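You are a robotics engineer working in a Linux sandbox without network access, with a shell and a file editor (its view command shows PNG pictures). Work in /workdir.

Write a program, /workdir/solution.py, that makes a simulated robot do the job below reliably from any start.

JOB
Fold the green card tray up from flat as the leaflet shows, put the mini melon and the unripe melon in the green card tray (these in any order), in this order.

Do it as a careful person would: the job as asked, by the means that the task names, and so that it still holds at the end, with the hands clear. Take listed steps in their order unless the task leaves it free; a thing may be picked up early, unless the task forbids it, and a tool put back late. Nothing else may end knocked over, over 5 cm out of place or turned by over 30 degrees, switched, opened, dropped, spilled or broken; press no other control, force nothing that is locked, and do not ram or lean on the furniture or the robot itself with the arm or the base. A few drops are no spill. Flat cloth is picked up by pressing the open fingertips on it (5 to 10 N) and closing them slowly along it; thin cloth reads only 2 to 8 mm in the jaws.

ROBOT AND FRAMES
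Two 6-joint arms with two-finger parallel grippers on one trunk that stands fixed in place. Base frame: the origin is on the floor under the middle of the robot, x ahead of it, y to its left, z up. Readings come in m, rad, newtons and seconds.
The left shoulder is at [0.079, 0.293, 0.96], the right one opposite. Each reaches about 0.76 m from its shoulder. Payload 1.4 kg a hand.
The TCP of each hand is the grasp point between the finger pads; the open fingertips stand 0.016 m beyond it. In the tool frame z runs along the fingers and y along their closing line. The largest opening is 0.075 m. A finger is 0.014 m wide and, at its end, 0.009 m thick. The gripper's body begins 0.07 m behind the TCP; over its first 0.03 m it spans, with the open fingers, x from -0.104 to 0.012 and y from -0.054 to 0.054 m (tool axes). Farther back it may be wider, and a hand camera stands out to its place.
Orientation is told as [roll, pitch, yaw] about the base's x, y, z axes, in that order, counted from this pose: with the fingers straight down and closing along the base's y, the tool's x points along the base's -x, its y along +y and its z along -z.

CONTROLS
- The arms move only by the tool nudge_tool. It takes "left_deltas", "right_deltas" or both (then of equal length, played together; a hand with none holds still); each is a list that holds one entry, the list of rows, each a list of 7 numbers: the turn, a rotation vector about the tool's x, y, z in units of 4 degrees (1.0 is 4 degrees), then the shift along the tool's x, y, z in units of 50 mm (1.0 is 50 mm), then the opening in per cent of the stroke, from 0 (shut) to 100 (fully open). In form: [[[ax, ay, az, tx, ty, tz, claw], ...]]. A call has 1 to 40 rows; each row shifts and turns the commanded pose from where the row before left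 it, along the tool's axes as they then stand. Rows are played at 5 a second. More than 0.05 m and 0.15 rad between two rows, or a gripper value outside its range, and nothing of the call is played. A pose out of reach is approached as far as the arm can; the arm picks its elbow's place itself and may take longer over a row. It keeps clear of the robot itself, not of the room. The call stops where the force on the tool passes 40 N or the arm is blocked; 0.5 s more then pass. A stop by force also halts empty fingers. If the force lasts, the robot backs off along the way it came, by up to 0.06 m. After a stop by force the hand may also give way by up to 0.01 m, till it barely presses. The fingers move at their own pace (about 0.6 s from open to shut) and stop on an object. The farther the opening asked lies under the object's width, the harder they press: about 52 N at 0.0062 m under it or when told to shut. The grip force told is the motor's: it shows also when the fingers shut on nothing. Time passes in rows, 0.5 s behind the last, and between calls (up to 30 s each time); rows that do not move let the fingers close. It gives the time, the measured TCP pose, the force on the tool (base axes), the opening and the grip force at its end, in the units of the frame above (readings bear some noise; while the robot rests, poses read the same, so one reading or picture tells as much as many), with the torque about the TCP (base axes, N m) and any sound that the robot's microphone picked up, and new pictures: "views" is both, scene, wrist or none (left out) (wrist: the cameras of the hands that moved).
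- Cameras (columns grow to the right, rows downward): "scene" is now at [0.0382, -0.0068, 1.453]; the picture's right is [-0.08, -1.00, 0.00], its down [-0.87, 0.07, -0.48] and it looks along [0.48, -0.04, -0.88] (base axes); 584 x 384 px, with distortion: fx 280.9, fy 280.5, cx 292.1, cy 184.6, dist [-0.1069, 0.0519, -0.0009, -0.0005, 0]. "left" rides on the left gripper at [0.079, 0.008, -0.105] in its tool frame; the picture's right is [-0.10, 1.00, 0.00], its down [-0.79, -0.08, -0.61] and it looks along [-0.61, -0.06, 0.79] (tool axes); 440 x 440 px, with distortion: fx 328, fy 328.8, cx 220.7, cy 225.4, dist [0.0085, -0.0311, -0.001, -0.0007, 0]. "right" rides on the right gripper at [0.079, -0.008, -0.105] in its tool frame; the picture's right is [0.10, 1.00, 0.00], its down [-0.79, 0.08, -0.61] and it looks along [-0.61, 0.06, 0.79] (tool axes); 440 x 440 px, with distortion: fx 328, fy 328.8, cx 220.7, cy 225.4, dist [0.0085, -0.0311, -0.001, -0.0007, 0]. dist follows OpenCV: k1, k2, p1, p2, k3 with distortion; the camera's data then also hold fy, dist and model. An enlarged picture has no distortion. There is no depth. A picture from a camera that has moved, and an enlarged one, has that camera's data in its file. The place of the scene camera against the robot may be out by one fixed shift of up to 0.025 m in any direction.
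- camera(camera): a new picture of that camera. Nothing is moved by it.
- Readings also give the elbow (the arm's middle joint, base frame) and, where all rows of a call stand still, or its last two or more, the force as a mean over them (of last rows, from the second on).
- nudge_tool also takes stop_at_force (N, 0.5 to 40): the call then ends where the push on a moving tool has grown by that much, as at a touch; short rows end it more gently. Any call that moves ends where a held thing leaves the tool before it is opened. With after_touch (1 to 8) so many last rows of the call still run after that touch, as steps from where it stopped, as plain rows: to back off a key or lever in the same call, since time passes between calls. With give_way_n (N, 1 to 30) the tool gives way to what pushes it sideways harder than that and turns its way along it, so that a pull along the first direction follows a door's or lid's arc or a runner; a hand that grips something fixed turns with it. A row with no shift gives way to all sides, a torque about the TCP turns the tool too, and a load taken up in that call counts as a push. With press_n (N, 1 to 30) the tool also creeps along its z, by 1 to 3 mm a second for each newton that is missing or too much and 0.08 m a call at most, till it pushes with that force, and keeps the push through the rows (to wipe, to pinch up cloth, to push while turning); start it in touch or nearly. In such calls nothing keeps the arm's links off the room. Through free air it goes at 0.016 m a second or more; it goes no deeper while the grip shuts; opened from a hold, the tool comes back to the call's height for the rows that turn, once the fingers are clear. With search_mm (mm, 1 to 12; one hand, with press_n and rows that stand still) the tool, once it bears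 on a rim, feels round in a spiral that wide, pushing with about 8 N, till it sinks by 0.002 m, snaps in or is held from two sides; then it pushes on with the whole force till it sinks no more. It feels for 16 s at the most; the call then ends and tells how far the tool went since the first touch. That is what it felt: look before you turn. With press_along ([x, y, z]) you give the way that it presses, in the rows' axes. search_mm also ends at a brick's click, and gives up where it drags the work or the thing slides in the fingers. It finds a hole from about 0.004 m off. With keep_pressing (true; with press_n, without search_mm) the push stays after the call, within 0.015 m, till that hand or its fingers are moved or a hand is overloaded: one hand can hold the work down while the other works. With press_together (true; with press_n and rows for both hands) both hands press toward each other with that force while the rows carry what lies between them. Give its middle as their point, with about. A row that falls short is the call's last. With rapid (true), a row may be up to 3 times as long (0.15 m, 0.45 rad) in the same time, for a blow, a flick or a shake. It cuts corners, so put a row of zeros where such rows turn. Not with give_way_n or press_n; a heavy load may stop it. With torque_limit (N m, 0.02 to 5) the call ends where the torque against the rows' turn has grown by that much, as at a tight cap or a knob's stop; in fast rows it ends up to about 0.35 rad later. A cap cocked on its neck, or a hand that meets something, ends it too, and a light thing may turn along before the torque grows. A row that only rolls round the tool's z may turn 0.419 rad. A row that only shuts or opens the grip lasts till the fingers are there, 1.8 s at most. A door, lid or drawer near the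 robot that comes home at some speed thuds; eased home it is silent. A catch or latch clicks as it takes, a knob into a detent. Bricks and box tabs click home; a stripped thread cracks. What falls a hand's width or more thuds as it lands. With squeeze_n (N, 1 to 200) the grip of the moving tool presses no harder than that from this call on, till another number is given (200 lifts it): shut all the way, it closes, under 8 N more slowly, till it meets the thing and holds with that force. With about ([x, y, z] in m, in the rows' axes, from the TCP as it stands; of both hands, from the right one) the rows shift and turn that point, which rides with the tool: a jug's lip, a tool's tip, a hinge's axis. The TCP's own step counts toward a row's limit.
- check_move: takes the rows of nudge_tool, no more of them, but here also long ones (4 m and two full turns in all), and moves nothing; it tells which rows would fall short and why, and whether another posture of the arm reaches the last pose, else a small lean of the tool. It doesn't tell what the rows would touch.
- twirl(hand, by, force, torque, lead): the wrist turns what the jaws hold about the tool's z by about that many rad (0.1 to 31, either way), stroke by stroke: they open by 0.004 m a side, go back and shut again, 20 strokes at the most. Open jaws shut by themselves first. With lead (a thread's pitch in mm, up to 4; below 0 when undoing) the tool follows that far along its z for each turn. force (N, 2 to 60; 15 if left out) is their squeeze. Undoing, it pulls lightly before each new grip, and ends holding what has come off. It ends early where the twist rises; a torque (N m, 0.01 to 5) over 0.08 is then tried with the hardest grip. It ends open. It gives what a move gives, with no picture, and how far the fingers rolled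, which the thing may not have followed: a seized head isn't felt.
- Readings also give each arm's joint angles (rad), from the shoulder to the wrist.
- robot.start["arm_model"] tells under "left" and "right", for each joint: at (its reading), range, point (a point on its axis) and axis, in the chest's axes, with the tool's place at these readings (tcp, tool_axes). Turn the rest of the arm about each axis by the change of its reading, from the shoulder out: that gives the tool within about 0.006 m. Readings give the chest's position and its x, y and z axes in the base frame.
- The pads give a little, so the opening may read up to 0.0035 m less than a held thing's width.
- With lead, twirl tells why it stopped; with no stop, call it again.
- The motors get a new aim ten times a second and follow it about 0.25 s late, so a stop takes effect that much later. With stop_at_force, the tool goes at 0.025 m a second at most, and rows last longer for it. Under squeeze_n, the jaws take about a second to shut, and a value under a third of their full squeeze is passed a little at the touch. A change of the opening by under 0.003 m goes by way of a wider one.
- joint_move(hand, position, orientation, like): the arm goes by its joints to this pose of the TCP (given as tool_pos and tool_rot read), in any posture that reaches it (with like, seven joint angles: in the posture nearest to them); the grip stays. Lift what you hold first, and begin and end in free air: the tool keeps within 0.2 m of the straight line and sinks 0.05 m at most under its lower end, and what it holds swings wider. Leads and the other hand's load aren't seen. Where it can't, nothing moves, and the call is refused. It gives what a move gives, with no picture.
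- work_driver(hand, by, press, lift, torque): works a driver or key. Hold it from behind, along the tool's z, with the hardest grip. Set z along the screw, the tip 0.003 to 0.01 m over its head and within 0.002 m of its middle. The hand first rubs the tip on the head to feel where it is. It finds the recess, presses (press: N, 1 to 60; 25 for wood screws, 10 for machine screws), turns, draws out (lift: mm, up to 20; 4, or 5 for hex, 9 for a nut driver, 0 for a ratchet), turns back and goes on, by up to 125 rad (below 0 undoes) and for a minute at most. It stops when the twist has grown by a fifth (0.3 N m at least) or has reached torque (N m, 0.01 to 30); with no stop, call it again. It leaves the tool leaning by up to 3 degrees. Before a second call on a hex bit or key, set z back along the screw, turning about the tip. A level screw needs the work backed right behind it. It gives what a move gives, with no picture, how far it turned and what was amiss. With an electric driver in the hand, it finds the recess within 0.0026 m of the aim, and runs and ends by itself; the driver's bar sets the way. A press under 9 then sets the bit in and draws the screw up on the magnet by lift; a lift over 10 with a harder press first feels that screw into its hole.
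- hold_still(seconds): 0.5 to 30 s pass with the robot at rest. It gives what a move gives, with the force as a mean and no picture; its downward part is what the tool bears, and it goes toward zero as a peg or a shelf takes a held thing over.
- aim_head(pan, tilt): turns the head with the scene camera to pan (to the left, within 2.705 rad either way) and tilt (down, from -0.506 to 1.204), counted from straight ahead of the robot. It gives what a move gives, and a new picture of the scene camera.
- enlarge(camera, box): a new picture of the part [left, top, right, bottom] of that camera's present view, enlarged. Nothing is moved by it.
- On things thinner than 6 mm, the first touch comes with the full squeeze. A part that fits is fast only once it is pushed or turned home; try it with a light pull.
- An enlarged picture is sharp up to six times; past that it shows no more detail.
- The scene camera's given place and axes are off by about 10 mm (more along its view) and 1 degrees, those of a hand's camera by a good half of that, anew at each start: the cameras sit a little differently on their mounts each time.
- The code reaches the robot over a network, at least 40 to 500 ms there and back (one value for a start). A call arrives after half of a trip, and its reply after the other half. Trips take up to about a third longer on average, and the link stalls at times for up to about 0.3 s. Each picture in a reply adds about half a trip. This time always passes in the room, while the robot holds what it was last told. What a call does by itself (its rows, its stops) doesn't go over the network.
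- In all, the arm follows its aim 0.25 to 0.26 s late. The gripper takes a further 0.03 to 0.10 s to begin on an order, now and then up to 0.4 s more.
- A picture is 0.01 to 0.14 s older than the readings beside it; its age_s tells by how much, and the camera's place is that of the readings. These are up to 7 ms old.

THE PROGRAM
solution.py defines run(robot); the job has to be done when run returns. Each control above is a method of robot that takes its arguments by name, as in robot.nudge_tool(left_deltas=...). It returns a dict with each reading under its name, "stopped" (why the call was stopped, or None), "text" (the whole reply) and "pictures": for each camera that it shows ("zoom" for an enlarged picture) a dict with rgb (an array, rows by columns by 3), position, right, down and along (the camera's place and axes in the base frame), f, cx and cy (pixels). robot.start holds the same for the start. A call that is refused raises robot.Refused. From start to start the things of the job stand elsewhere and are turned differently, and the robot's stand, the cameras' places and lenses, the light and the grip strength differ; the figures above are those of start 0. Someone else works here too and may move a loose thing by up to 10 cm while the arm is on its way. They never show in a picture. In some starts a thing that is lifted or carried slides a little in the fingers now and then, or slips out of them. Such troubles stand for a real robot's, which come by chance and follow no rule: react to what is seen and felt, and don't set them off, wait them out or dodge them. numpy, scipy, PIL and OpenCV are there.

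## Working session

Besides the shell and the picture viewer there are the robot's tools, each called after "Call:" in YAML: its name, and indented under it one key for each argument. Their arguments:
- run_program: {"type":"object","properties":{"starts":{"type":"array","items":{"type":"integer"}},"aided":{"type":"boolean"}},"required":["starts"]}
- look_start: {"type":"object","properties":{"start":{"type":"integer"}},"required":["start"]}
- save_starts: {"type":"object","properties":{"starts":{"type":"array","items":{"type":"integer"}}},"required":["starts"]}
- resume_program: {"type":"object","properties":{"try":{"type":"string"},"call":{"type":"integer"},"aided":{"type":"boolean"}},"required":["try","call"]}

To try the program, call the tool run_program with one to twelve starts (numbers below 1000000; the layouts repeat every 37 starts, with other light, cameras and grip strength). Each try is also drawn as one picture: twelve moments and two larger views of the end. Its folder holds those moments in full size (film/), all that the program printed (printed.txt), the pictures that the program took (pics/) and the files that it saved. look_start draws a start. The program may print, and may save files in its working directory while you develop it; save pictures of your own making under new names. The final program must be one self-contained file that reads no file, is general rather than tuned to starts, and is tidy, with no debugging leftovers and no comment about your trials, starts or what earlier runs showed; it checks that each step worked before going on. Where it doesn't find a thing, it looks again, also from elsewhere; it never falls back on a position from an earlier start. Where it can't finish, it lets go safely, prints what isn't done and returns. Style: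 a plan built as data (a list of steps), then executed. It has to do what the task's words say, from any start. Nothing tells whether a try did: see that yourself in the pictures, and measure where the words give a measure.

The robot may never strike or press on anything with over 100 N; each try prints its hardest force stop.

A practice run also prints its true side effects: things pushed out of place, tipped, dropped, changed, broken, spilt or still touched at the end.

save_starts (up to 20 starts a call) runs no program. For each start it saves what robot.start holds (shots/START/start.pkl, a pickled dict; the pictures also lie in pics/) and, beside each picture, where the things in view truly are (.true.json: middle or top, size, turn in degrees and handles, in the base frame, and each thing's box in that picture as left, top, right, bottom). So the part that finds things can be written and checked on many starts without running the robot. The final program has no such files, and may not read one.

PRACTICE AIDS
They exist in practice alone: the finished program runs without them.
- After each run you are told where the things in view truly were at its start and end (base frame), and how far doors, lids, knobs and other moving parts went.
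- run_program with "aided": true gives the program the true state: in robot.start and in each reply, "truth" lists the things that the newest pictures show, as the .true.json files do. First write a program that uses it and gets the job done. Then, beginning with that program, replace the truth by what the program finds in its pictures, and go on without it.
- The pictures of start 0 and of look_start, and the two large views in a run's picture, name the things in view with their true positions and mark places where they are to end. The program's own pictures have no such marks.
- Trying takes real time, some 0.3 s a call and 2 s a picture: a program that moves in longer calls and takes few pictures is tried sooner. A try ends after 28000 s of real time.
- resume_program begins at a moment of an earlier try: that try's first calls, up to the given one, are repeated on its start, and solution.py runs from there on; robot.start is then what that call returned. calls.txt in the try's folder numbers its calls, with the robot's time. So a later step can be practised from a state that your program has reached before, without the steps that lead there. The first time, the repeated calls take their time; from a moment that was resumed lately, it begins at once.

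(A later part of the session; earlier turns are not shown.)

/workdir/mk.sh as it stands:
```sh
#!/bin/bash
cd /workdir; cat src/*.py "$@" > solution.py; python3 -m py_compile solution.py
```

```bash
cd /workdir && cat src/g_run.py dev.py mock.py
```

```text
# ------------------------------------------------------------------ the plan

@dataclass(eq=False)
class Step:
    """One step: its action, the test that it is done, and for a fold its stroke, its hold and the angles it should leave.

    A step that is not needed only tidies up for the next, and is passed over when its tries are spent.
    """
    name: str
    action: Callable
    done: Callable
    stroke: Callable = None
    hold: Callable = None
    result: dict = field(default_factory=dict)
    also_moves: tuple = ()
    hold_force: float = 18
    end: int = 0
    melon: str = ""
    tries: int = 4
    needed: bool = True

    def creases(self):
        return (*self.result, *self.also_moves)


WALL_NAMES, END_NAMES = {-1: "near", 1: "far"}, {-1: "left", 1: "right"}


def swing_step(pivot, spin):
    return Step("turn the flat tray", None, None, partial(floor_swing, pivot=pivot, spin=spin),
                lambda tray, trays: hold_down(tray, [(pivot, 0, 0)], tray.way(-np.sign(pivot), 0), trays), hold_force=PIN_FORCE)


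def wall_steps(side, inland):
    wall, name = ("wall", side), f"the {WALL_NAMES[side]} long wall"

    def hold(tray, trays):
        return wall_hold(tray, side, trays)

    fold = Step(f"fold {name}", Job.fold_wall, lambda job: job.tray.degrees(*wall) > 72, lambda tray: wall_fold(tray, side), hold,
                {wall: 86, ("ear", -1, side): -12, ("ear", 1, side): -12}, hold_force=24)
    return (Step(f"lift {name}", Job.lift_edge, lambda job: job.tray.degrees(*wall) > 8, lambda tray: edge_lift(tray, wall, inland), hold, {wall: 18}, hold_force=24, tries=6),
            [fold, replace(fold, name=f"crease {name} again", done=lambda job: job.tray.degrees(*wall) > 81, tries=2, needed=False)])


def end_steps(end, inland):
    """The steps that turn an end's ears in, and those that close the end over them."""
    outer, inner, name = ("outer", end), ("inner", end), f"the {END_NAMES[end]} end"
    walls, ears = [("wall", side) for side in SIDES], [("ear", end, side) for side in SIDES]

    def hold(tray, trays):
        return end_hold(tray, end, trays)

    def rolled(job):
        return job.tray.degrees(*outer) > 78 and job.tray.degrees(*inner) > 160

    def lifted(job):
        start, rising, *_ = job.tray.panels()[inner]
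        return rolled(job) or (start + INNER * rising)[2] > TABLE + 0.01

    def ear_steps(side):
        ear, wall, ear_name = ("ear", end, side), ("wall", side), f"the {WALL_NAMES[side]} ear of {name}"
        turn_in = Step(f"turn in {ear_name}", Job.turn_ear, lambda job: rolled(job) or job.tray.degrees(*ear) > 70,
                       lambda tray: ear_turn(tray, end, side), hold, {ear: 87}, (wall,))
        return (turn_in,
                replace(turn_in, name=f"square {ear_name}", done=lambda job: rolled(job) or job.tray.degrees(*ear) > 81, tries=2, needed=False),
                Step(f"straighten the {WALL_NAMES[side]} long wall", Job.nudge, lambda job: rolled(job) or job.tray.degrees(*wall) > 84,
                     lambda tray: wall_nudge(tray, side), hold, {wall: 86}, tries=2, needed=False))

    turn_in, square, straighten = zip(*map(ear_steps, SIDES))
    roll = Step(f"roll the inner wall of {name} over", Job.roll_flap, rolled, lambda tray: flap_roll(tray, end), hold,
                {outer: 90, inner: 180}, hold_force=15, end=end)
    return [turn_in[0], square[0], turn_in[1], square[1]], [
        *turn_in, *square, *straighten,
        Step(f"lift the flap of {name}", Job.lift_edge, lifted, lambda tray: edge_lift(tray, outer, inland), hold, {outer: 6, inner: 6}, hold_force=22, tries=6),
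        Step(f"raise the outer wall of {name}", Job.raise_flap, lambda job: job.tray.degrees(*outer) > 24, lambda tray: flap_raise(tray, end),
             hold, {outer: 50, inner: 10}, (*walls, *ears)),
        roll, replace(roll, name=f"seat the tabs of {name}", done=lambda job: job.clicks[end] >= 2, tries=2, needed=False)]


def melon_steps(name):
    return [Step(f"pick up the {name}", Job.pick_melon, lambda job: job.in_tray(name) or job.carries(name), melon=name, tries=6),
            Step(f"lay the {name} in the tray", Job.lay_melon, lambda job: job.in_tray(name), melon=name, tries=6)]


def make_plan(job):
    """The stages in the leaflet's order. Within a stage, the first step that is not done is the next."""
    (lift_near, fold_near), (lift_far, fold_far) = (wall_steps(side, job.inland) for side in SIDES)
    (left_ears, close_left), (right_ears, close_right) = (end_steps(end, job.inland) for end in SIDES)
    nearest_first = sorted(MELONS, key=lambda name: length(job.melons[name].centre - ARM_BASE["right"]) if name in job.melons else np.inf)
    hemmed_in = job.effort([lift_near], job.better_place([lift_near, fold_near[0]]) or job.tray) > 3.6 ** 2
    return [("raise the long walls", [lift_far, *fold_far, lift_near, *fold_near] if hemmed_in else [lift_far, lift_near, *fold_near, *fold_far]),
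            ("turn the ears in", [replace(step, tries=2, needed=False) for step in left_ears] + right_ears),
            ("close the right end", close_right),
            ("close the left end", close_left),
            ("put the melons in the tray", [step for name in nearest_first for step in melon_steps(name)])]


def do_stage(job, steps, later):
    """Works through a stage, and backs off, looks and tries again where a step goes wrong."""
    tries = Counter()
    while step := next((step for step in steps if not step.done(job) and (step.needed or tries[step] < step.tries)), None):
        if tries[step] >= step.tries:
            raise StepFailed(f"could not {step.name}")
        tries[step] += 1
        try:
            if step.stroke:
                ahead = [fold for fold in steps + later * bool(job.handles()) if fold.stroke and fold.needed and not fold.done(job)]
                job.make_room(list(dict.fromkeys([step, *ahead])))
            job.begin(step)
            step.action(job, step)
        except Moved as trouble:
            job.note(f"MOVED {trouble}", "left")
            tries[step] -= 0.75
        except StepFailed as trouble:
            print(f"Trouble in trying to {step.name}: {trouble}")
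            job.back_off()
            with suppress(StepFailed):
                job.look(ARMS, step.creases())


def run(robot):
    job, plan = JOB(robot), [("the whole job", [])]
    try:
        job.survey()
        plan = make_plan(job)
        while plan:
            do_stage(job, plan[0][1], [step for _, steps in plan[1:] for step in steps])
            plan.pop(0)
    except StepFailed as trouble:
        print(f"Stopped: {trouble}. Not done: {'; '.join(title for title, _ in plan)}.")
    job.back_off()
import pickle, time
np.set_printoptions(precision=3, suppress=True, linewidth=170)
_print = print
def print(*a):
    if __name__ == 'mock': return _print(*a)
    with open('trace.txt', 'a') as f: _print(*a, file=f)
def truth_of(reply): return {t['name'].replace('green card tray ', ''): t for t in reply.get('truth', [])}
def tray_from_truth(T, old=None):
    if 'green card tray' in T:
        t = T['green card tray']; y = np.radians(t['yaw'])
        if old is not None: y = old.yaw + (y - old.yaw + np.pi/2) % np.pi - np.pi/2
        else: y = y if np.sin(y) < 0 else y - np.pi
        tray = Tray(t['centre'][0], t['centre'][1], y)
    else: tray = Tray(old.x, old.y, old.yaw)
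    if old is not None: tray.angles = dict(old.angles)
    tops = {}
    for n, t in T.items():
        if 'pivot' not in t: continue
        u, v, _ = tray.local(np.array(t['pivot'])); e, s, a = int(np.sign(u)), int(np.sign(v)), np.radians(t['now'])
        if 'ear' in n: tray.angles['ear', e, s] = a
        elif 'outer' in n: tray.angles['outer', e] = a
        elif 'top' in n or 'inner' in n: tops.setdefault(e, []).append(a)
        else: tray.angles['wall', s] = a
        if 'top' in n: TOPS[e] = f'(t{t["now"]:.0f})'
    for e, a in tops.items(): tray.angles['inner', e] = 2*np.mean(a)
    return tray
def leaflet_from_truth(t):
    y = np.radians(t['yaw']); back = heading(y + np.pi/2); c = np.array([*t['centre'][:2], TABLE])
    if back @ c < 0: back = -back
    return Leaflet(c - back*0.0965, back)
def fmt(tray):
    A = {k: int(round(np.degrees(a))) for k, a in tray.angles.items()}
    return (f"({tray.x:.3f},{tray.y:.3f},{np.degrees(tray.yaw):.0f}) W{A['wall',-1]},{A['wall',1]} " +
            ' '.join(f"[{e:+d} E{A['ear',e,-1]},{A['ear',e,1]} O{A['outer',e]} I{A['inner',e]}{TOPS.get(e,'')}]" for e in SIDES if any(abs(a) > 1 for k, a in A.items() if k[0] != 'wall' and k[1] == e)))
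TOPS = {}
CALLS = [0]; PICS = [0]; TRUE = {'tray': None, 'things': {}}; OVERRIDE = False
def keep(*item):
    if __name__ != 'mock':
        with open('log.pkl', 'ab') as f: pickle.dump(item, f)
_call = Rig.call
def call(self, control, **k):
    CALLS[0] += 1
    t0 = self.reply['clock']; r = _call(self, control, **k)
    rows = max([len(v[0]) for n, v in k.items() if n.endswith('_deltas')], default=0)
    if rows and not r['stopped'] and r['clock'] - t0 < rows*.2 + .45: print(f"   SHORT call {CALLS[0]} {r['clock']-t0:.1f}s for {rows} rows")
    picture = None
    if control in ('camera', 'enlarge'):
        PICS[0] += 1; picture = dict(next(iter(r['pictures'].values())) if control == 'x' else r['pictures']['zoom' if control == 'enlarge' else k['camera']])
        picture['rgb'] = cv2.imencode('.png', picture['rgb'])[1].tobytes()
        if T := truth_of(r):
            TRUE['things'].update(T)
            if TRUE['tray'] or 'green card tray' in T: TRUE['tray'] = tray_from_truth(T, TRUE['tray'])
    keep('call', CALLS[0], control, k, {n: v for n, v in r.items() if n not in ('pictures', 'arm_model', 'text') and (picture or n != 'truth')}, picture)
    if r['heard']: print('   HEARD', r['heard'])
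    if r['stopped']: print(f'   STOP #{CALLS[0]}', r['stopped'][:90])
    return r
Rig.call = call
def off(a, b):
    d = np.degrees(a.numbers() - b.numbers()); names = ['W-', 'W+', 'E--', 'E-+', 'E+-', 'E++', 'O-', 'O+', 'I-', 'I+']
    return f"{a.distance_to(b)*1e3:.0f}mm " + ' '.join(f'{n}{x:+.0f}' for n, x in zip(names, d[3:]) if abs(x) > (8 if n[0] == 'I' else 3.5))
class DevEyes(Eyes):
    def scene(self, around=None):
        self.taken.append(Eyes.scene(self, around)); return self.taken[-1]
    def hand(self, arm):
        self.taken.append(Eyes.hand(self, arm)); return self.taken[-1]
    def calibrate(self, arms, hands):
        seen = Eyes.calibrate(self, arms, hands); true = TRUE['tray']
        if seen: print('survey', fmt(seen.tray), f'share {seen.share:.2f}', true and off(seen.tray, true), 'scene', (seen.views[0].error*1e3).round(), 'mounts', {a[0]: (m*1e3).round().tolist() for a, m in self.mounts.items()})
        keep('calibrate', CALLS[0], self.scene_error)
        return seen
    def sight(self, tray, arms, creases, search):
        self.taken = []; first = CALLS[0] + 1; before = [self.hand_error(a) for a in arms]
        seen = Eyes.sight(self, tray, arms, creases, search); true = TRUE['tray']
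        keep('sight', first, CALLS[0], tray.numbers(), arms, creases, search, self.scene_error, self.mounts, seen.tray.numbers(), [v.error for v in seen.views], seen.share, true and true.numbers())
        self.remark = f"s{seen.share:.2f}{'W' * (len(self.taken) > len(arms) + 1)} d{((seen.views[1].error[:3] - before[0])*1e3).round()}"
        if true: self.remark += ' off ' + off(seen.tray, true)
        return seen
class DevJob(Job):
    def __init__(self, robot):
        Job.__init__(self, robot); self.eyes = DevEyes(self.rig); self.eyes.taken = []
        keep('start', {**{k: v for k, v in robot.start.items() if k != 'pictures'}}, self.eyes.casts)
        if T := truth_of(robot.start): TRUE['things'].update(T); TRUE['tray'] = tray_from_truth(T) if 'green card tray' in T else None
    def survey(self):
        Job.survey(self); T = TRUE['things']
        print('leaflet', self.leaflet.foot[:2], round(np.degrees(np.arctan2(*self.leaflet.back[1::-1]))), 'leaflet' in T and (leaflet_from_truth(T['leaflet']).foot - self.leaflet.foot)[:2])
    def note_melons(self, views):
        seen = Job.note_melons(self, views); T = TRUE['things']; keep('melons', CALLS[0], len(views), {n: (self.melons[n].centre, self.melons[n].yaw) for n in seen})
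        print('   melons', *(f"{n[0]} {self.melons[n].centre}" + (f" off {((self.melons[n].centre - T[n]['centre'])*1e3).round()} {(np.degrees(self.melons[n].yaw) - T[n]['yaw'] + 90) % 180 - 90:.0f}" if n in T else '') for n in sorted(seen)))
        return seen
    def begin(self, step): print(f"== #{CALLS[0]} {self.rig.reply['clock']:.0f}s {step.name}")
    def look(self, arms, creases=(), search=False):
        try: return Job.look(self, arms, creases, search)
        finally: print(f"   {'SEE' if creases or search else 'aim'} {arms[0][0]}", fmt(self.tray) if creases or search else '', getattr(self.eyes, 'remark', ''))
    def drag(self, goal):
        print(f'== #{CALLS[0]} drag to', fmt(goal)[:19]); Job.drag(self, goal)
    def swing(self, pivot, spin):
        print(f'== #{CALLS[0]} drag SWING', pivot, fmt(self.tray.swung(pivot, spin))[:19]); Job.swing(self, pivot, spin)
    def note(self, tag, arm):
        rig, tray = self.rig, self.tray
        f = np.array(rig.reply[arm + '_wrist_force']); p = rig.pose(arm)
        s = f"   {tag} {arm[0]} {(tray.local(p.tip)*1e3).round()} F{np.array([f@tray.way(1,0), f@tray.way(0,1), f[2]]).round()} w{p.opening*1e3:.1f}"
        if TRUE['tray'] and __name__ != 'mock' and tag.split()[0] in ('pushed', 'pinched', 'lifted', 'pressed'): rig.call('camera', camera=arm); s += ' ' + (fmt(TRUE['tray']) if tag[:3] not in ('pin', 'pre') else ' '.join(f"O{TRUE['tray'].degrees('outer', e):.1f} I{TRUE['tray'].degrees('inner', e):.1f}{TOPS.get(e)}" for e in [int(np.sign(tray.local(p.tip)[0]))]))
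        print(s)
    def get_set(self, step):
        p = Job.get_set(self, step); T = self.tray; R = p.R
        print(f"   hold {(T.local(self.rig.pose(self.holder).tip)[:2]*1e3).round()} posture {p.arm[0]} at {(T.local(p.path[0].point + p.shift)*1e3).round()} z({R[:,2]@T.way(1,0):.2f},{R[:,2]@T.way(0,1):.2f}) x{np.degrees(np.arctan2(R[:,0]@T.way(0,1),R[:,0]@T.way(1,0))):.0f}")
        return p
    def plan_grasp(self, name, arms, like=None):
        p = Job.plan_grasp(self, name, arms, like); m = self.melons[name]
        if p: print(f"   grasp {p.arm[0]} short {p.path[-1].short*1e3:.0f} tilt {np.degrees(np.arccos(-p.R[2,2])):.0f} slope {np.degrees(np.arcsin(abs(p.R[2,1]))):.0f} skew {np.degrees(np.arcsin(abs(p.R[:,1]@heading(m.yaw)))):.0f}")
        return p
JOB = DevJob
"""Kinematic smoke test: python3 mock.py START [-v].  Strokes are assumed to work, the eyes are faked (-e: real eyes on the start pictures)."""
import os; os.environ['OMP_NUM_THREADS']=os.environ['OPENBLAS_NUM_THREADS']='1'
import sys, json, pickle, time, io, contextlib, numpy as np
G = {'__name__': 'mock'}; import types; sys.modules['mock'] = types.ModuleType('mock'); exec(compile(open('/workdir/solution.py').read(), 'solution.py', 'exec'), G); globals().update({k: v for k, v in G.items() if not k.startswith('__') and k != 'print'})
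class Refused(Exception): pass
class Robot:
    Refused = Refused
    def __init__(s, N):
        s.start = pickle.load(open(f'/workdir/shots/{N}/start.pkl', 'rb')); s.clock = 0; s.calls = 0; s.N = N; s.least = 0; s.heard = ''
        s.things = {t['name'].replace('green card tray ', ''): t for c in ('scene', 'left', 'right') for t in json.load(open(f'/workdir/shots/{N}/pics/000_{c}.true.json'))['things']}
        s.P = {a: Pose(np.array(s.start[a+'_tool_pos']), Rotation.from_euler('xyz', s.start[a+'_tool_rot']).as_matrix() @ TOOL_DOWN, .075) for a in ARMS}
    def reply(s, stopped=None, **k):
        s.calls += 1; r = dict(stopped=stopped, text='', clock=s.clock, heard=s.heard, **k); s.heard = ''
        for a, P in s.P.items():
            P = P.shifted(UP * max(0, TABLE - P.tip[2]))
            q = joints_for(a, P)
            if joint_room(q) < -0.03:
                far = 0
                while np.isnan(q).any(): P = P.shifted(-.002 * unit(P.p - ARM_BASE[a])); q = joints_for(a, P); far += 2
                print('   MOCK out of range', a, far or q.round(2))
            r.update({a+'_tool_pos': list(P.p), a+'_tool_rot': list(Rotation.from_matrix(P.R @ TOOL_DOWN).as_euler('xyz')), a+'_gripper_width': max(P.opening, s.least),
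                      a+'_joint angles': list(np.insert(q, 2, 0)), a+'_wrist_force': [0, 0, 3000 * max(0, TABLE - s.P[a].tip[2]) + 9 * (s.least > 0 and P.p[2] < TABLE + .036)], a+'_finger_force': 0})
        return r
    def nudge_tool(s, squeeze_n=None, **k):
        s.clock += .7
        if squeeze_n: s.least = .053 * (squeeze_n == MELON_SQUEEZE)
        for a in ARMS:
            for row in k.get(a+'_deltas', [[]])[0]:
                row = np.array(row); P = s.P[a]; s.clock += .2
                assert len(k[a+'_deltas'][0]) <= 40 and length(row[3:6]) <= 1 and length(row[:3])*np.radians(4) <= .15 and np.isfinite(row).all(), row
                s.P[a] = P = Pose(P.p + P.R @ row[3:6]*.05, P.R @ turn(row[:3]*np.radians(4)), row[6]*.00075)
        return s.reply()
    def joint_move(s, hand, position, **k): s.clock += 1; s.P[hand] = Pose(np.array(position), s.P[hand].R, s.P[hand].opening); return s.reply()
    def hold_still(s, seconds): s.clock += seconds; return s.reply()
    def camera(s, camera): return s.reply(pictures={camera: s.start['pictures'][camera]})
    def enlarge(s, camera, box): return s.reply(pictures={'zoom': s.start['pictures'][camera]})
class MockJob(DevJob):
    def __init__(s, robot):
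        DevJob.__init__(s, robot); T = robot.things; e = s.eyes
        s.true = {k: Melon(np.array(T[k]['centre']), np.radians(T[k]['yaw'])) for k in MELONS}
        if '-e' in sys.argv: return
        e.hand = e.scene = lambda *a: e.whole_scene
        V = replace(e.whole_scene, error=np.zeros(6))
        e.calibrate = lambda arms, hands: Sighting(tray_from_truth(T), [V]*7, np.full(7, 99), np.full(7, 99))
        e.sight = lambda tray, arms, *a: Sighting(tray, [V]*(1+len(arms)), np.full(1, 99), np.full(1, 99))
        G['find_leaflet'] = lambda *a: Leaflet(*pickle.load(open('/workdir/leaf.pkl', 'rb'))[robot.N % 37])
        G['find_melons'] = lambda *a: {k: (m, 1) for k, m in s.true.items() if not (s.held and s.held.name == k)}
    def note(s, tag, arm):
        if tag == 'pressed': s.rig.clicks += 2
        if tag == 'rolled':
            m = min(s.true.values(), key=lambda m: length(m.centre - s.rig.pose(arm).tip)); a = heading(m.yaw + np.pi/2); m.centre = m.centre - .018 * a * np.sign(a @ (m.centre - ARM_BASE[arm])); print('MOCK rolled')
        if tag.startswith('laid'): s.true[s.held.name] = Melon(s.rig.pose(arm).p + s.rig.pose(arm).R[:, 2] * s.held.short + UP * .014, np.arctan2(*s.rig.pose(arm).R[1::-1, 0]))
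        DevJob.note(s, tag, arm)
    def get_set(s, step):
        stroke = step.stroke(s.tray); s.costs.append(plan_hold(step.hold(s.tray, stroke.trays), stroke, s.obstacles())[0]); return DevJob.get_set(s, step)
    costs = []
G['JOB'] = MockJob; G['pushing'] = lambda arm, pose, force: pose
def one(N):
    R = Robot(N); out = io.StringIO(); t0 = time.process_time(); MockJob.costs = []
    with contextlib.redirect_stdout(out):
        try: G['run'](R)
        except Exception: import traceback; print('Trouble', traceback.format_exc()[-700:].replace('\n', '\nTrouble '))
    text = out.getvalue(); t = tray_from_truth(R.things)
    if '-v' not in sys.argv: text = ' ; '.join(dict.fromkeys(l.replace('Trouble in trying to', '!')[:150].split('drag ')[-1] for l in text.split('\n') if any(w in l for w in ('Trouble', 'Stopped', 'MOCK', 'drag'))))
    return f"{N} {fmt(t)[:18]} {R.clock:.0f}s cpu {time.process_time()-t0:.0f} costs {' '.join(f'{c:.0f}' for c in MockJob.costs)} {text}"
if __name__ == '__main__':
    from multiprocessing import Pool
    Ns = [int(a) for a in sys.argv[1:] if a[0] != '-'] or range(37)
    for line in Pool(2).imap(one, Ns): print(line, flush=True)
```

```bash
cd /workdir && cat src/e_see.py
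```

```text
# ------------------------------------------------------------------ seeing

GREEN, WARM = 0.11, 0.2  # log colour ratios, against grey, from which a pixel is card or else table and cut edge
AREA_OF_A_POINT = 8e-5  # so much green area counts like one point of border
MELONS = ("mini melon", "unripe melon")
MELON_HEIGHT = TABLE + 0.031
CUT_EDGES = {"wall": (1,), "ear": (0, 1, 2, 3), "outer": (0, 2), "strip": (0, 2), "inner": (0, 1, 2)}
CREASE_RANGES = {"wall": (0, 125, 4), "ear": (-36, 120, 4), "outer": (0, 96, 5), "inner": (-5, 182, 5)}


def colour_ratios(rgb):
    """Per pixel, in logarithms: green over red, red over blue, and brightness."""
    red, green, blue = np.moveaxis(np.log(cv2.GaussianBlur(rgb.astype(np.float32), (0, 0), 0.8) + 6), -1, 0)
    return np.dstack([green - red, red - blue, green])


def colour_cast(picture):
    """The ratios of grey in a camera: the robot, which is in every picture, is the least warm of what is not green."""
    ratios = colour_ratios(picture["rgb"]).reshape(-1, 3)
    ratios = ratios[ratios[:, 0] < 0]
    return np.median(ratios[ratios[:, 1] < np.percentile(ratios[:, 1], 25)], 0) * np.float32([1, 1, 0])


def sample(image, pixels):
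    """Values at a table of pixels; zero, which is grey, outside the picture."""
    return cv2.remap(image, np.clip(pixels, -9, 9999).astype(np.float32), None, cv2.INTER_LINEAR)


@dataclass
class View:
    """A picture without distortion and its camera, which may be off, by as much as the doubt, in a shift and a turn about the pivot.

    The error is what has been put right so far. The tints are greenness and warmth, with pale floor and paper counted as table.
    """
    ratios: np.ndarray
    f: float
    centre: np.ndarray
    position: np.ndarray
    R: np.ndarray
    pivot: np.ndarray
    doubt: np.ndarray
    error: np.ndarray = field(default_factory=lambda: np.zeros(6))
    joints: np.ndarray = None
    tints: np.ndarray = None
    robot: np.ndarray = None

    @classmethod
    def of(cls, picture, cast, doubt):
        rgb, f, centre = picture["rgb"], picture["f"], np.array([picture["cx"], picture["cy"]])
        lens = np.array([[f, 0, centre[0]], [0, picture.get("fy", f), centre[1]], [0, 0, 1]])
        plain = np.array([[f, 0, centre[0]], [0, f, centre[1]], [0, 0, 1]])
        ratios = cv2.undistort(colour_ratios(rgb) - cast, lens, np.array(picture.get("dist", np.zeros(5)), float), None, plain)
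        position, R = np.array(picture["position"]), np.column_stack([picture[way] for way in ("right", "down", "along")])
        return cls(ratios, f, centre, position, Rotation.from_matrix(R).as_matrix(), position, doubt)

    def moved(self, error):
        spin, pivot = turn(error[3:]), self.pivot + error[:3]
        return replace(self, position=pivot + spin @ (self.position - self.pivot), R=spin @ self.R, pivot=pivot, error=self.error + error)

    def with_robot(self, balls):
        """The view with the mask of the robot, which these balls fill, and its tints."""
        mask, ahead = np.zeros(self.ratios.shape[:2], np.uint8), (balls[:, :3] - self.position) @ self.R[:, 2] > balls[:, 3] + 0.02
        for pixel, scale, radius in zip(*self.project(balls[ahead, :3]), balls[ahead, 3]):
            cv2.circle(mask, pixel.astype(int).tolist(), int(radius * scale) + 2, 1, -1)
        greenness, warmth, brightness = np.moveaxis(self.ratios, -1, 0)
        card = np.append(brightness[(greenness > 2 * GREEN) & (warmth < WARM)], np.median(brightness))
        pale = (greenness < GREEN) & (brightness > np.percentile(card, 75) + 0.25) & (mask == 0)
        return replace(self, robot=mask > 0, tints=np.dstack([greenness, np.where(pale, np.maximum(warmth, 2 * WARM), warmth)]))

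    def project(self, points):
        """Pixels of points, and the pixels that a metre spans there."""
        local = (points - self.position) @ self.R
        scale = self.f / np.maximum(local[..., 2], 1e-3)
        return self.centre + local[..., :2] * each(scale), scale

    def rays(self, pixels):
        return np.concatenate([(pixels - self.centre) / self.f, np.ones_like(pixels[..., :1])], -1) @ self.R.T

    def outline(self, tray, names):
        """The part of the picture that these panels fill."""
        mask, panels = np.zeros(self.ratios.shape[:2], np.uint8), tray.panels()
        for hinge, rising, along, outline in map(panels.get, names):
            cv2.fillConvexPoly(mask, np.int32(self.project(hinge + outline @ [rising, along])[0].clip(-4000, 4000)), 1)
        return mask

    def card_map(self):
        """1 where the picture shows green card, -1 where it shows what lies behind it, 0 where something hides both."""
        greenness, warmth = np.moveaxis(self.tints, -1, 0)
        return np.float32((greenness > 2 * GREEN) & (warmth < WARM)) - ((greenness < 0) & (warmth > WARM))


class Card:
    """The panels as prisms, each in its own axes, and points along the rims of their faces."""
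    names = list(Tray(0, 0, 0).panels())

    def __init__(self):
        planes, cut, rims = [], [], []
        for index, (name, (*_, outline)) in enumerate(Tray(0, 0, 0).panels().items()):
            sides = list(zip(outline, np.roll(outline, -1, 0)))
            normals = [unit(np.array([b[1] - a[1], a[0] - b[0], 0])) for a, b in sides]
            planes.append([[*n, n[:2] @ a] for n, (a, _) in zip(normals, sides)] + [[0, 0, s, CARD / 2] for s in (1, -1, 1)][:7 - len(sides)])
            cut.append([k in CUT_EDGES.get(name[0], ()) for k in range(7)])
            for (a, b), s in product(sides, SIDES):
                count = int(np.ceil(length(b - a) / 0.006))
                rims += [[index, *a + (b - a) * (k + 0.5) / count, s * CARD / 2, *unit(b - a), 0] for k in range(count)]
        self.planes, self.cut, rims = np.array(planes), np.array(cut), np.array(rims)
        self.panel, self.point, self.tangent = rims[:, 0].astype(int), rims[:, 1:4], rims[:, 4:]

    @staticmethod
    def frames(tray):
        hinge, rising, along = (np.array(column) for column in list(zip(*tray.panels().values()))[:3])
        return hinge, np.stack([rising, along, np.cross(rising, along)], -1)

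    def place(self, frames, chosen):
        hinge, R = (values[self.panel[chosen]] for values in frames)
        return hinge + (R @ each(self.point[chosen]))[..., 0], (R @ each(self.tangent[chosen]))[..., 0]

    def cast(self, frames, origin, rays):
        """For each ray the panel that it meets first (else -1), and whether it meets green there."""
        hinge, R = frames
        normals = self.planes[..., :3] @ np.swapaxes(R, 1, 2)
        slope = (rays @ normals.reshape(-1, 3).T).reshape(len(rays), -1, 7) + 1e-12
        reach = (self.planes[..., 3] + dot(normals, (hinge - origin)[:, None])) / slope
        entering = np.where(slope < 0, reach, 0)
        enter, leave = entering.max(-1), np.where(slope > 0, reach, np.inf).min(-1)
        first, ray = np.where(enter < leave, enter, np.inf).argmin(1), np.arange(len(rays))
        met = (enter < leave)[ray, first]
        return np.where(met, first, -1), met & ~self.cut[first, entering[ray, first].argmax(-1)]

    def borders(self, tray, view, panels=None):
        """The rim points at which the view should show green give way to table or cut edge: (index, pixel, normal, scale)."""
        frames = self.frames(tray)
        chosen = np.flatnonzero(np.isin(self.panel, [self.names.index(name) for name in panels or self.names]))
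        points, tangents = self.place(frames, chosen)
        pixels, scale = view.project(points)
        along = view.project(points + tangents * 0.001)[0] - pixels
        normals = unit(along[:, ::-1] * [1, -1] + 1e-9)
        shown = (pixels > 3).all(1) & (pixels < np.array(view.ratios.shape[1::-1]) - 3).all(1) & (length(along) > 0.0003 * scale)
        chosen, pixels, normals, scale = (values[shown] for values in (chosen, pixels, normals, scale))
        if not len(chosen):
            return chosen, pixels, normals, scale
        probe, own = normals * each(np.maximum(0.0014 * scale, 2.0)), self.panel[chosen]
        (behind, green_behind), (ahead, green_ahead) = (self.cast(frames, view.position, view.rays(pixels + s * probe)) for s in SIDES)
        facing = dot(frames[1][own, :, 2], view.position - frames[0][own]) * self.point[chosen, 2] > 0
        border = (green_behind != green_ahead) & ((behind == own) | (ahead == own)) & (facing | (np.where(green_behind, behind, ahead) != own))
        return tuple(values[border] for values in (chosen, pixels, normals * each(np.where(green_behind, 1, -1)), scale))


MODEL = Card()


def border_offsets(view, pixels, normals, scale, reach):
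    """How far out from each point the picture's nearest such border lies (else infinite), and whether the spot is hidden."""
    if not len(pixels):
        return np.zeros(0), np.zeros(0, bool)
    count = int(reach * np.median(scale)) + 5
    offsets = np.arange(-count, count + 1)
    greenness, warmth = np.moveaxis(sample(view.tints, pixels[:, None] + each(offsets) * normals[:, None]), -1, 0)
    card, brown = (greenness > 1.5 * GREEN) & (warmth < 1.5 * WARM), (greenness < GREEN) & (warmth > WARM)
    before, after = greenness[:, 3:-4] - GREEN, greenness[:, 4:-3] - GREEN
    found = (before > 0) & (after <= 0) & (card[:, :-7] | card[:, 2:-5]) & (brown[:, 7:] | brown[:, 5:-2])
    where = np.where(found, offsets[3:-4] + before / np.maximum(before - after, 1e-6), np.inf) / each(scale)
    hidden = ~(card | brown)[:, [count - 4, count + 4]].all(1)
    return where[np.arange(len(where)), np.abs(where).argmin(1)], hidden


def agreement(tray, views, panels=None, tolerance=0.002):
    """The length of border, in points, that the views bear out, and that they should."""
    borne, due = 0.0, 0.0
    for view in views:
        offsets, hidden = border_offsets(view, *MODEL.borders(tray, view, panels)[1:], 3 * tolerance)
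        fits = np.exp(-0.5 * (offsets / tolerance) ** 2)
        borne, due = borne + fits.sum(), due + np.maximum(fits, ~hidden).sum()
    return borne, due


def refine(tray, doubt, views, errors, reaches):
    """Fits the tray's place and creases and the cameras' errors to the borders; doubt tells how far each may be off."""
    prior = np.concatenate([tray.numbers(), np.zeros(6 * len(views))])
    doubt = np.concatenate([doubt, *(view.doubt for view in views)])
    x, size = np.concatenate([tray.numbers(), *errors]), len(tray.numbers())

    def state(x):
        return Tray.of(x[:size]), [view.moved(error) for view, error in zip(views, x[size:].reshape(-1, 6))]

    def misfits(x, matches):
        tray, views = state(x)
        frames = MODEL.frames(tray)
        return np.concatenate([dot(view.project(MODEL.place(frames, chosen)[0])[0] - target, normals)
                               for view, (chosen, target, normals) in zip(views, matches)])

    for reach in reaches:
        now, matches = state(x), []
        for view in now[1]:
            chosen, pixels, normals, scale = MODEL.borders(now[0], view)
            offsets, _ = border_offsets(view, pixels, normals, scale, reach)
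            chosen, pixels, normals, scale, offsets = (v[np.isfinite(offsets)] for v in (chosen, pixels, normals, scale, offsets))
            matches.append((chosen, pixels + normals * each(offsets * scale), normals / each(scale)))
        misfit = misfits(x, matches)
        slopes = np.column_stack([(misfits(x + 1e-5 * way, matches) - misfit) / 1e-5 for way in np.eye(len(x))])
        step = np.zeros(len(x))
        for _ in range(4):
            weight = 1 / (1 + ((misfit + slopes @ step) / (reach / 4)) ** 2) ** 2 / max(reach / 2, 0.0015) ** 2
            knowledge = slopes.T @ (slopes * each(weight)) + np.diag(doubt ** -2.0)
            step = np.linalg.solve(knowledge, (prior - x) / doubt ** 2 - slopes.T @ (weight * misfit))
        x = x + step
    return Tray.of(x[:size]), x[size:].reshape(-1, 6)


FINGER_POINT = np.array([0.006, 0.001, 0.015])  # the point of a finger as its camera sees it, from the middle of its pad's plane


def mount_error(views, pose):
    """How far a hand's camera sits from its given place, in tool axes, told by its open fingertips: these are
    dark and grey in all of its views. The pose is that of the last view."""
    greenness, warmth, brightness = np.moveaxis(np.max([view.ratios for view in views], 0), -1, 0)
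    tips = pose.p + np.array([(FINGER_POINT + [0, pose.opening / 2, 0]) * [1, s, 1] for s in SIDES]) @ pose.R.T
    view, seen = views[-1], []
    for column, row in view.project(tips)[0].round().astype(int):
        window = np.s_[row - 45:row + 80, column - 45:column + 45]
        dark = (greenness[window] < 2 * GREEN) & (warmth[window] < 1.5 * WARM) & (brightness[window] < np.percentile(brightness[window][-15:], 25) + 0.5)
        _, labels = cv2.connectedComponents(cv2.morphologyEx(np.uint8(dark), cv2.MORPH_OPEN, np.ones((3, 3))))
        finger = labels == np.bincount(labels[-1], labels[-1] > 0).argmax()
        top = finger.any(1).argmax()
        if not (0 < top < 90 and 7 < finger[top + 12].sum() < 24):
            return np.zeros(3)
        seen.append([column - 45 + np.nonzero(finger[top:top + 3])[1].mean(), row - 45 + top - 0.5])
    rays = unit(view.rays(np.array(seen)))
    across = np.eye(3) - rays[:, :, None] * rays[:, None, :]
    position = np.linalg.solve(across.sum(0), (across @ each(tips)).sum(0))[:, 0]
    return (position - view.position) @ pose.R


def best_placing(points, weights, maps, guess, spread):
    """Where on the table (x, y, yaw) a set of weighted points gathers most from the (view, map) pairs, and how much."""
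    best, step = np.array(guess, float), np.array([0.02, 0.02, 0.12])
    for counts in (np.ceil(spread / step), (3, 3, 3), (3, 3, 3)):
        xs, ys, yaws = (middle + size * np.arange(-count, count + 1) for middle, size, count in zip(best, step, counts))
        shifts = np.array([(x, y, TABLE) for x, y in product(xs, ys)])
        scores = np.array([sum(sample(image, view.project(shifts[:, None] + points @ turn(UP * yaw).T)[0]) @ weights
                               for view, image in maps) for yaw in yaws])
        yaw, shift = np.unravel_index(scores.argmax(), scores.shape)
        best, step = np.array([*shifts[shift, :2], yaws[yaw]]), step / 3
    return best, scores.max()


def locate_tray(tray, views, spread):
    """The tray's rough place, from its green against the table all round it."""
    frames = Card.frames(Tray(0, 0, 0, tray.angles))
    grid = np.array([(u, v, TABLE) for u in np.arange(-0.3, 0.31, 0.02) for v in np.arange(-0.18, 0.19, 0.02)])
    covered = MODEL.cast(frames, UP * 100, grid - UP * 100)[0] >= 0
    far = length(grid[:, None] - grid[covered]).min(1)
    points, weights = grid[far < 0.045] - UP * TABLE, np.where(covered, 1.0, -0.6)[far < 0.045]
    place, _ = best_placing(points, weights, [(view, view.card_map()) for view in views], (tray.x, tray.y, tray.yaw), spread)
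    return Tray(*place, tray.angles)


def first_error(tray, view, spread):
    """The level shift and turn of a view's camera that bring the tray roughly to where the picture shows it."""
    shown = locate_tray(tray, [view], spread)
    spin = UP * (tray.yaw - shown.yaw)
    return np.array([*tray.at(0, 0) + turn(spin) @ (view.pivot - shown.at(0, 0)) - view.pivot, *spin])


def scan_creases(tray, creases, views):
    """The angles of a crease, or of a flap's two, that the views bear out best by borders and by green area;
    where they tell nothing, the angles stay."""
    kind, end = creases[0][:2]
    panels = {"wall": [creases[0], ("ear", -1, end), ("ear", 1, end)], "ear": creases}.get(kind, [("outer", end), ("strip", end), ("inner", end)])
    others, hidden = [name for name in MODEL.names if name not in panels], [("ear", end, side) for side in SIDES if kind == "outer"]
    gains = [view.card_map() * (1 - view.outline(tray, others)) / np.float32(AREA_OF_A_POINT * view.project(tray.at(0, 0, WALL))[1] ** 2) for view in views]
    now = np.array([tray.angles[crease] for crease in creases])

    def merit(angles):
        folded = tray.folded(dict(zip(creases, angles)))
        borne, due = agreement(folded, views, panels + hidden, 0.003)
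        area = sum(np.vdot(gain, view.outline(folded, panels)) for gain, view in zip(gains, views))
        return borne - 0.4 * due + area - 3 * np.abs(angles - now).mean()

    options = np.radians(list(product(*(np.arange(*CREASE_RANGES[crease[0]]) for crease in creases))))
    return tray.folded(dict(zip(creases, max([now, *options], key=merit))))


@dataclass
class Sighting:
    """The tray, the views as they were fitted to it, and for each the length of border that it bears out and that it should."""
    tray: Tray
    views: list
    borne: np.ndarray
    due: np.ndarray

    @property
    def share(self):
        return self.borne.sum() / max(self.due.sum(), 40)

    @property
    def merit(self):
        return (self.borne - 0.4 * self.due).sum()

    @property
    def sure(self):
        return self.share > 0.7 and (self.borne > 0.55 * self.due - 8).all()


def fit_tray(tray, creases, views, errors):
    """Fits the tray to the views, beginning with these errors of theirs; the creases named may be anywhere in their range."""
    def doubt(free):
        return np.array([0.015, 0.015, 0.08] + [0.2 if crease in free else 0.03 for crease in CREASES])

    def moved(errors):
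        return [view.moved(error) for view, error in zip(views, errors)]

    groups = [[crease, ("inner", crease[1])] if crease[0] == "outer" else [crease] for crease in creases if crease[0] != "inner"]
    reaches = (0.018, 0.014, 0.01, 0.007, 0.005)
    fitted, found = refine(tray, doubt(()), views, errors, reaches)
    for _ in range(3):
        before = fitted.numbers()
        for group in groups:
            fitted = scan_creases(fitted, group, moved(found))
        if np.abs(fitted.numbers() - before).max() < 0.1:
            break
        fitted, found = refine(replace(tray, angles=fitted.angles), doubt(creases), views, errors, reaches)
    fitted, found = refine(fitted, doubt(creases), views, found, (0.006, 0.004, 0.003))
    return Sighting(fitted, moved(found), *np.transpose([agreement(fitted, [view]) for view in moved(found)]))


def find_leaflet(views):
    """The leaflet: paper and green drawings, with neither just beside or below them."""
    grid = np.array(list(product(np.arange(-0.255, 0.26, 0.03), np.arange(-0.045, 0.33, 0.03))))
    inside = (np.abs(grid[:, 0]) < 0.21) & (grid[:, 1] > 0)
    points = np.column_stack([np.where(grid[:, 1] > 0, 0.588, 1) * grid[:, 1], grid[:, 0], 0.809 * np.maximum(grid[:, 1], 0)])
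    maps = []
    for view in views:
        greenness, warmth, brightness = np.moveaxis(view.ratios, -1, 0)
        table = (greenness < 0) & (warmth > 1.5 * WARM)
        paper = (warmth < WARM / 2) & (brightness > np.median(brightness[table]) - 0.1)
        drawn = cv2.dilate(np.uint8((greenness > GREEN) & (cv2.blur(np.float32(paper), (31, 31)) > 0.15)), np.ones((5, 5))) > 0
        maps.append((view, np.float32(np.where(drawn, 1.5, 0.5 * paper * ~view.robot - table))))
    (x, y, yaw), _ = best_placing(points, np.where(inside, 1.0, -1.0), maps, (0.55, 0.1, 0), (0.35, 0.55, 1.6))
    return Leaflet(np.array([x, y, TABLE]), heading(yaw))


def find_melons(view):
    """The melons that a view shows, by name, each with the share of its outline that is seen."""
    greenness, warmth, _ = np.moveaxis(view.ratios, -1, 0)
    fruit = cv2.morphologyEx(np.float32(greenness + warmth > 0.75), cv2.MORPH_OPEN, np.ones((3, 3)))
    size = 2 * int(0.15 * np.sqrt(fruit.sum())) + 1
    green = cv2.blur((greenness + 0.08) * fruit, (size, size)) > 0
    blind = np.pad(view.robot[6:-6, 6:-6], 6, constant_values=True)
    found = {}
    for name, kind, glow in zip(MELONS, (~green, green), (0.0, -1.2)):
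        outlines, _ = cv2.findContours(np.uint8(kind & (fruit > 0)), cv2.RETR_EXTERNAL, cv2.CHAIN_APPROX_NONE)
        hidden = blind | (cv2.dilate(fruit * ~kind, np.ones((5, 5))) > 0)
        rims = [outline[~hidden[outline[:, 0, 1], outline[:, 0, 0]], 0] for outline in sorted(outlines, key=cv2.contourArea)[-3:]]
        sights = [fit_melon(view, rim, glow) for rim in rims if len(rim) > 16]
        if sights := [(melon, share) for melon, share in sights if share > 0.45 and (np.abs(melon.centre - [0.55, 0, MELON_HEIGHT]) < [0.5, 0.7, 0.045]).all()]:
            found[name] = max(sights, key=lambda sight: sight[1] * view.project(sight[0].centre)[1])
    return found


def fit_melon(view, rim, glow):
    """The lying melon whose outline runs through the rim's pixels; by its colour it looks about glow pixels larger than it is."""
    middle, radius = cv2.minEnclosingCircle(np.float32(rim))
    distance = 0.034 * view.f / radius
    rays = unit(view.rays(rim[::len(rim) // 100 + 1].astype(float)))
    height_doubt = 0.002 + np.hypot(view.doubt[2], view.doubt[3] * distance)

    def misfits(x):
        balls = Melon(x[:3], x[3]).balls(9)
        return (length(np.cross(balls[:, :3] - view.position, rays[:, None])) - balls[:, 3]).min(1) * view.f / distance - x[4]

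    def costs(x):
        noise = 0.5 + 0.001 * view.f / distance
        robust = np.arctan(misfits(x) / noise) * np.sqrt(40 / len(rays))
        return [*robust, (x[2] - MELON_HEIGHT) / height_doubt, (x[4] - glow) / np.hypot(0.6, 0.025 * radius)]

    centre = view.position + unit(view.rays(np.array(middle))) * distance
    best = min((least_squares(costs, [*centre, yaw, glow], x_scale=[0.01, 0.01, 0.01, 0.5, 1], max_nfev=30) for yaw in (0, 1, 2)),
               key=lambda fit: fit.cost)
    scale = view.project(best.x[:3])[1]
    return Melon(best.x[:3], best.x[3]), (np.abs(misfits(best.x)) < 1 + 0.002 * scale).mean() * min(len(rim) / (6 * MELON_WIDE * scale), 1)


class Play:
    """How far a hand truly is from its readings (shift and turn), learnt as if its joints and its base were each a little off."""
    scatter = np.repeat([0.003, 0.014], 3)

    def __init__(self, arm):
        self.arm, self.knowledge, self.evidence = arm, np.diag(np.repeat([0.01, 0.04, 0.007], 3) ** -2.0), np.zeros(9)

    def slopes(self, q):
        pose, points, directions = chain(self.arm, q)
        return np.hstack([np.hstack([np.cross(directions, pose.p - points), directions]).T, np.eye(6, 3)])

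    def error(self, q):
        return self.slopes(q) @ np.linalg.solve(self.knowledge, self.evidence)

    def doubt(self, q):
        return np.hypot(self.scatter, np.sqrt(np.diag(self.slopes(q) @ np.linalg.solve(self.knowledge, self.slopes(q).T))))

    def learn(self, q, error):
        weighted = self.slopes(q).T / self.scatter ** 2
        self.knowledge, self.evidence = self.knowledge + weighted @ self.slopes(q), self.evidence + weighted @ error


class Eyes:
    """The cameras, and what has been learnt of their errors."""

    def __init__(self, rig):
        self.rig, pictures = rig, rig.robot.start["pictures"]
        self.casts = {camera: colour_cast(picture) for camera, picture in pictures.items()}
        self.mounts, self.plays = dict.fromkeys(ARMS, np.zeros(3)), {arm: Play(arm) for arm in ARMS}
        self.scene_error, self.scene_doubt = np.zeros(6), np.full(6, 0.02)
        self.whole_scene = View.of(pictures["scene"], self.casts["scene"], self.scene_doubt)

    def scene(self, around=None):
        """The scene camera's view, enlarged round some points if they are given."""
        if around is None:
            picture = self.rig.call("camera", camera="scene")["pictures"]["scene"]
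        else:
            pixels, scale = self.whole_scene.moved(self.scene_error).project(around)
            margin, size = 0.04 * scale.max(), np.array(self.whole_scene.ratios.shape[1::-1])
            box = [*np.clip(pixels.min(0) - margin, 0, size - 60), *np.clip(pixels.max(0) + margin, 60, size)]
            picture = self.rig.call("enlarge", camera="scene", box=[int(side) for side in box])["pictures"]["zoom"]
        return View.of(picture, self.casts["scene"], self.scene_doubt).moved(self.scene_error).with_robot(self.rig.all_balls())

    def hand(self, arm):
        """A hand's view, whose errors count about the TCP."""
        picture, play = self.rig.call("camera", camera=arm)["pictures"][arm], self.plays[arm]
        pose, q = self.rig.pose(arm), self.rig.joints(arm)
        view = View.of(picture, self.casts[arm], play.doubt(q))
        view = replace(view, position=view.position + pose.R @ self.mounts[arm], pivot=pose.p, joints=q)
        return view.with_robot(self.rig.all_balls()).moved(play.error(q))

    def hand_error(self, arm):
        """How far a hand truly is from where it reads."""
        return self.plays[arm].error(self.rig.joints(arm))[:3]

    def learn_mount(self, arm, views, poses):
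        """Learns how a hand's camera sits from its first views, taken with open jaws at these poses; gives them, set right."""
        self.mounts[arm] = mount_error(views, poses[-1])
        return [replace(view, position=view.position + pose.R @ self.mounts[arm]) for view, pose in zip(views, poses)]

    def learn_play(self, arms, seen):
        for arm, view, borne, due in zip(arms, seen.views[1:], seen.borne[1:], seen.due[1:]):
            if borne > 0.75 * max(due, 70):
                self.plays[arm].learn(view.joints, view.error)

    def calibrate(self, arms, hands):
        """Finds the flat tray, if it can, and learns from these hands' views of it how far the scene camera is off."""
        tray = locate_tray(PLACE_FOR_ENDS, [self.scene(), *hands], (0.3, 0.4, np.pi / 2))
        views = [self.scene(tray.corners()), *hands]
        seen = fit_tray(tray, (), views, [first_error(tray, view, (0.06, 0.06, 0.12)) for view in views])
        if seen.share < 0.5:
            return None
        self.scene_error, self.scene_doubt = seen.views[0].error, np.repeat([0.001, 0.002], 3)
        self.learn_play(arms, seen)
        return seen

    def sight(self, tray, arms, creases, search):
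        """Looks at the tray with the scene camera and these hands; if it isn't there, or if told so, all round that place."""
        hands, sightings = [self.hand(arm) for arm in arms], []
        for wide in (search, True):
            guess = locate_tray(tray, [self.scene(), *hands], (0.14, 0.14, 0.7)) if wide else tray
            errors = [first_error(guess, view, (0.02, 0.02, 0.1)) if sightings else np.zeros(6) for view in hands]
            sightings.append(fit_tray(guess, creases, [self.scene(guess.corners()), *hands], [np.zeros(6), *errors]))
            if sightings[-1].sure:
                break
        seen = max(sightings, key=lambda seen: seen.merit)
        self.learn_play(arms, seen)
        return seen
```

```bash
cd /workdir && ./mk.sh dev.py && (timeout 500 python3 mock.py 2 -e -v 2>&1 | head -60) ; cat t13.py
```

```text
2 (0.429,0.118,-56)  21s cpu 0 costs  Trouble .py", line 3914, in _ureduce
Trouble     r = func(a, **kwargs)
Trouble     result = _quantile(arr,
Trouble                        quantiles=q,
Trouble     ...<2 lines>...
Trouble                        out=out,
Trouble                        weights=wgt)
Trouble     slices_having_nans = np.isnan(arr[-1, ...])
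Trouble                                   ~~~^^^^^^^^^
Trouble IndexError: index -1 is out of bounds for axis 0 with size 0
Trouble 

"""replay the logged looks: t13.py [regex on crease kinds] ; prints those that end off the truth"""
import os; os.environ['OMP_NUM_THREADS']=os.environ['OPENBLAS_NUM_THREADS']='1'
from vlib import *
import re
cv2.setNumThreads(1)
def cases(run):
    L=log_of(run); calls={it[1]:it for it in L if it[0]=='call'}; casts=next(it for it in L if it[0]=='start')[2]
    for it in L:
        if it[0]!='sight' or it[-1] is None: continue
        _,first,last,guess,arms,creases,search,serr,mounts,got,errs,share,true=it
        hands=[]; Q=[]
        for k,arm in enumerate(arms):
            c=calls[first+k]; v=View.of(decode(c[5]),casts[arm],(.007,.06)); p=pose_of(c[4],arm)
            Q.append(np.delete(c[4][arm+'_joint angles'],2)); hands.append(replace(v,position=v.position+p.R@mounts[arm],pivot=p.p))
        scene=View.of(decode(calls[last][5]),casts['scene'],(.001,.002)).moved(serr)
        yield dict(run=run,n=first,guess=Tray.of(guess),arms=arms,creases=creases,search=search,hands=hands,Q=Q,scene=scene,got=Tray.of(got),true=Tray.of(true),share=share)
def solve_old(c,bias):
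    g=c['guess'] if not c['search'] else replace(c['guess'],x=c['true'].x,y=c['true'].y,yaw=c['true'].yaw)
    g=replace(g,x=g.x+bias[0],y=g.y+bias[1])
    errors=np.vstack([np.zeros(6),*first_errors(g,c['hands'],(.04,.04,.12))])
    return fit_tray(g,c['creases'],[c['scene'],*c['hands']],errors)
def solve(c,bias,play):
    g=c['guess'] if not c['search'] else replace(c['guess'],x=c['true'].x,y=c['true'].y,yaw=c['true'].yaw)
    g=replace(g,x=g.x+bias[0],y=g.y+bias[1])
    E=[play[a].error(q) for a,q in zip(c['arms'],c['Q'])]
    c['views']=V=[c['scene']]+[replace(v.moved(e),doubt=play[a].doubt(q)) for v,e,a,q in zip(c['hands'],E,c['arms'],c['Q'])]
    e0=np.zeros((len(V),6))
    for k,a in enumerate(c['arms']):
        if not play[a].evidence.any(): e0[k+1]=first_errors(g,[V[k+1]],(.04,.04,.12))[0]
    s=fit_tray(g,c['creases'],V,e0)
    for a,q,e,d,(b,due) in zip(c['arms'],c['Q'],E,s.errors[1:],s.borders[1:]):
        if b>.75*max(due,70): play[a].learn(q,e+d)
    return s
def one(run):
    C=list(cases(run)); out=[]; n=0; cpu=0; play={a:Play(a) for a in ARMS}
    bias=np.median([c['got'].numbers()[:2]-c['true'].numbers()[:2] for c in C],0)
    for c in C:
        t0=time.process_time(); s=solve(c,bias,play); cpu+=time.process_time()-t0; n+=1
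        true=replace(c['true'],x=c['true'].x+bias[0],y=c['true'].y+bias[1]); o=off(s.tray,true)
        if len(o.split())>1 and np.abs(np.degrees(s.tray.numbers()-true.numbers()))[3:].max()>5.5 or s.tray.distance_to(true)>.006 or s.share<.65:
            out.append(f"{run[2:]} {c['n']} {c['creases'][0] if c['creases'] else ''} s{s.share:.2f} {s.borders.round().astype(int).tolist()} {o} | true {fmt(true)[18:]}".replace("'",'').replace(' O0 I0','').replace('_start',' '))
    return out,n,cpu
if __name__=='__main__':
    from multiprocessing import Pool
    runs=sorted(p.split('/')[-2] for pat in sys.argv[2:] or ['049','05'] for p in glob.glob(f'/workdir/runs/{pat}*/log.pkl')); N=T=B=0
    for out,n,cpu in Pool(2).imap(one,runs):
        N+=n;T+=cpu;B+=len(out)
        for l in out: print(l,flush=True)
    print(B,'of',N,'cpu each',round(T/N,2))
```

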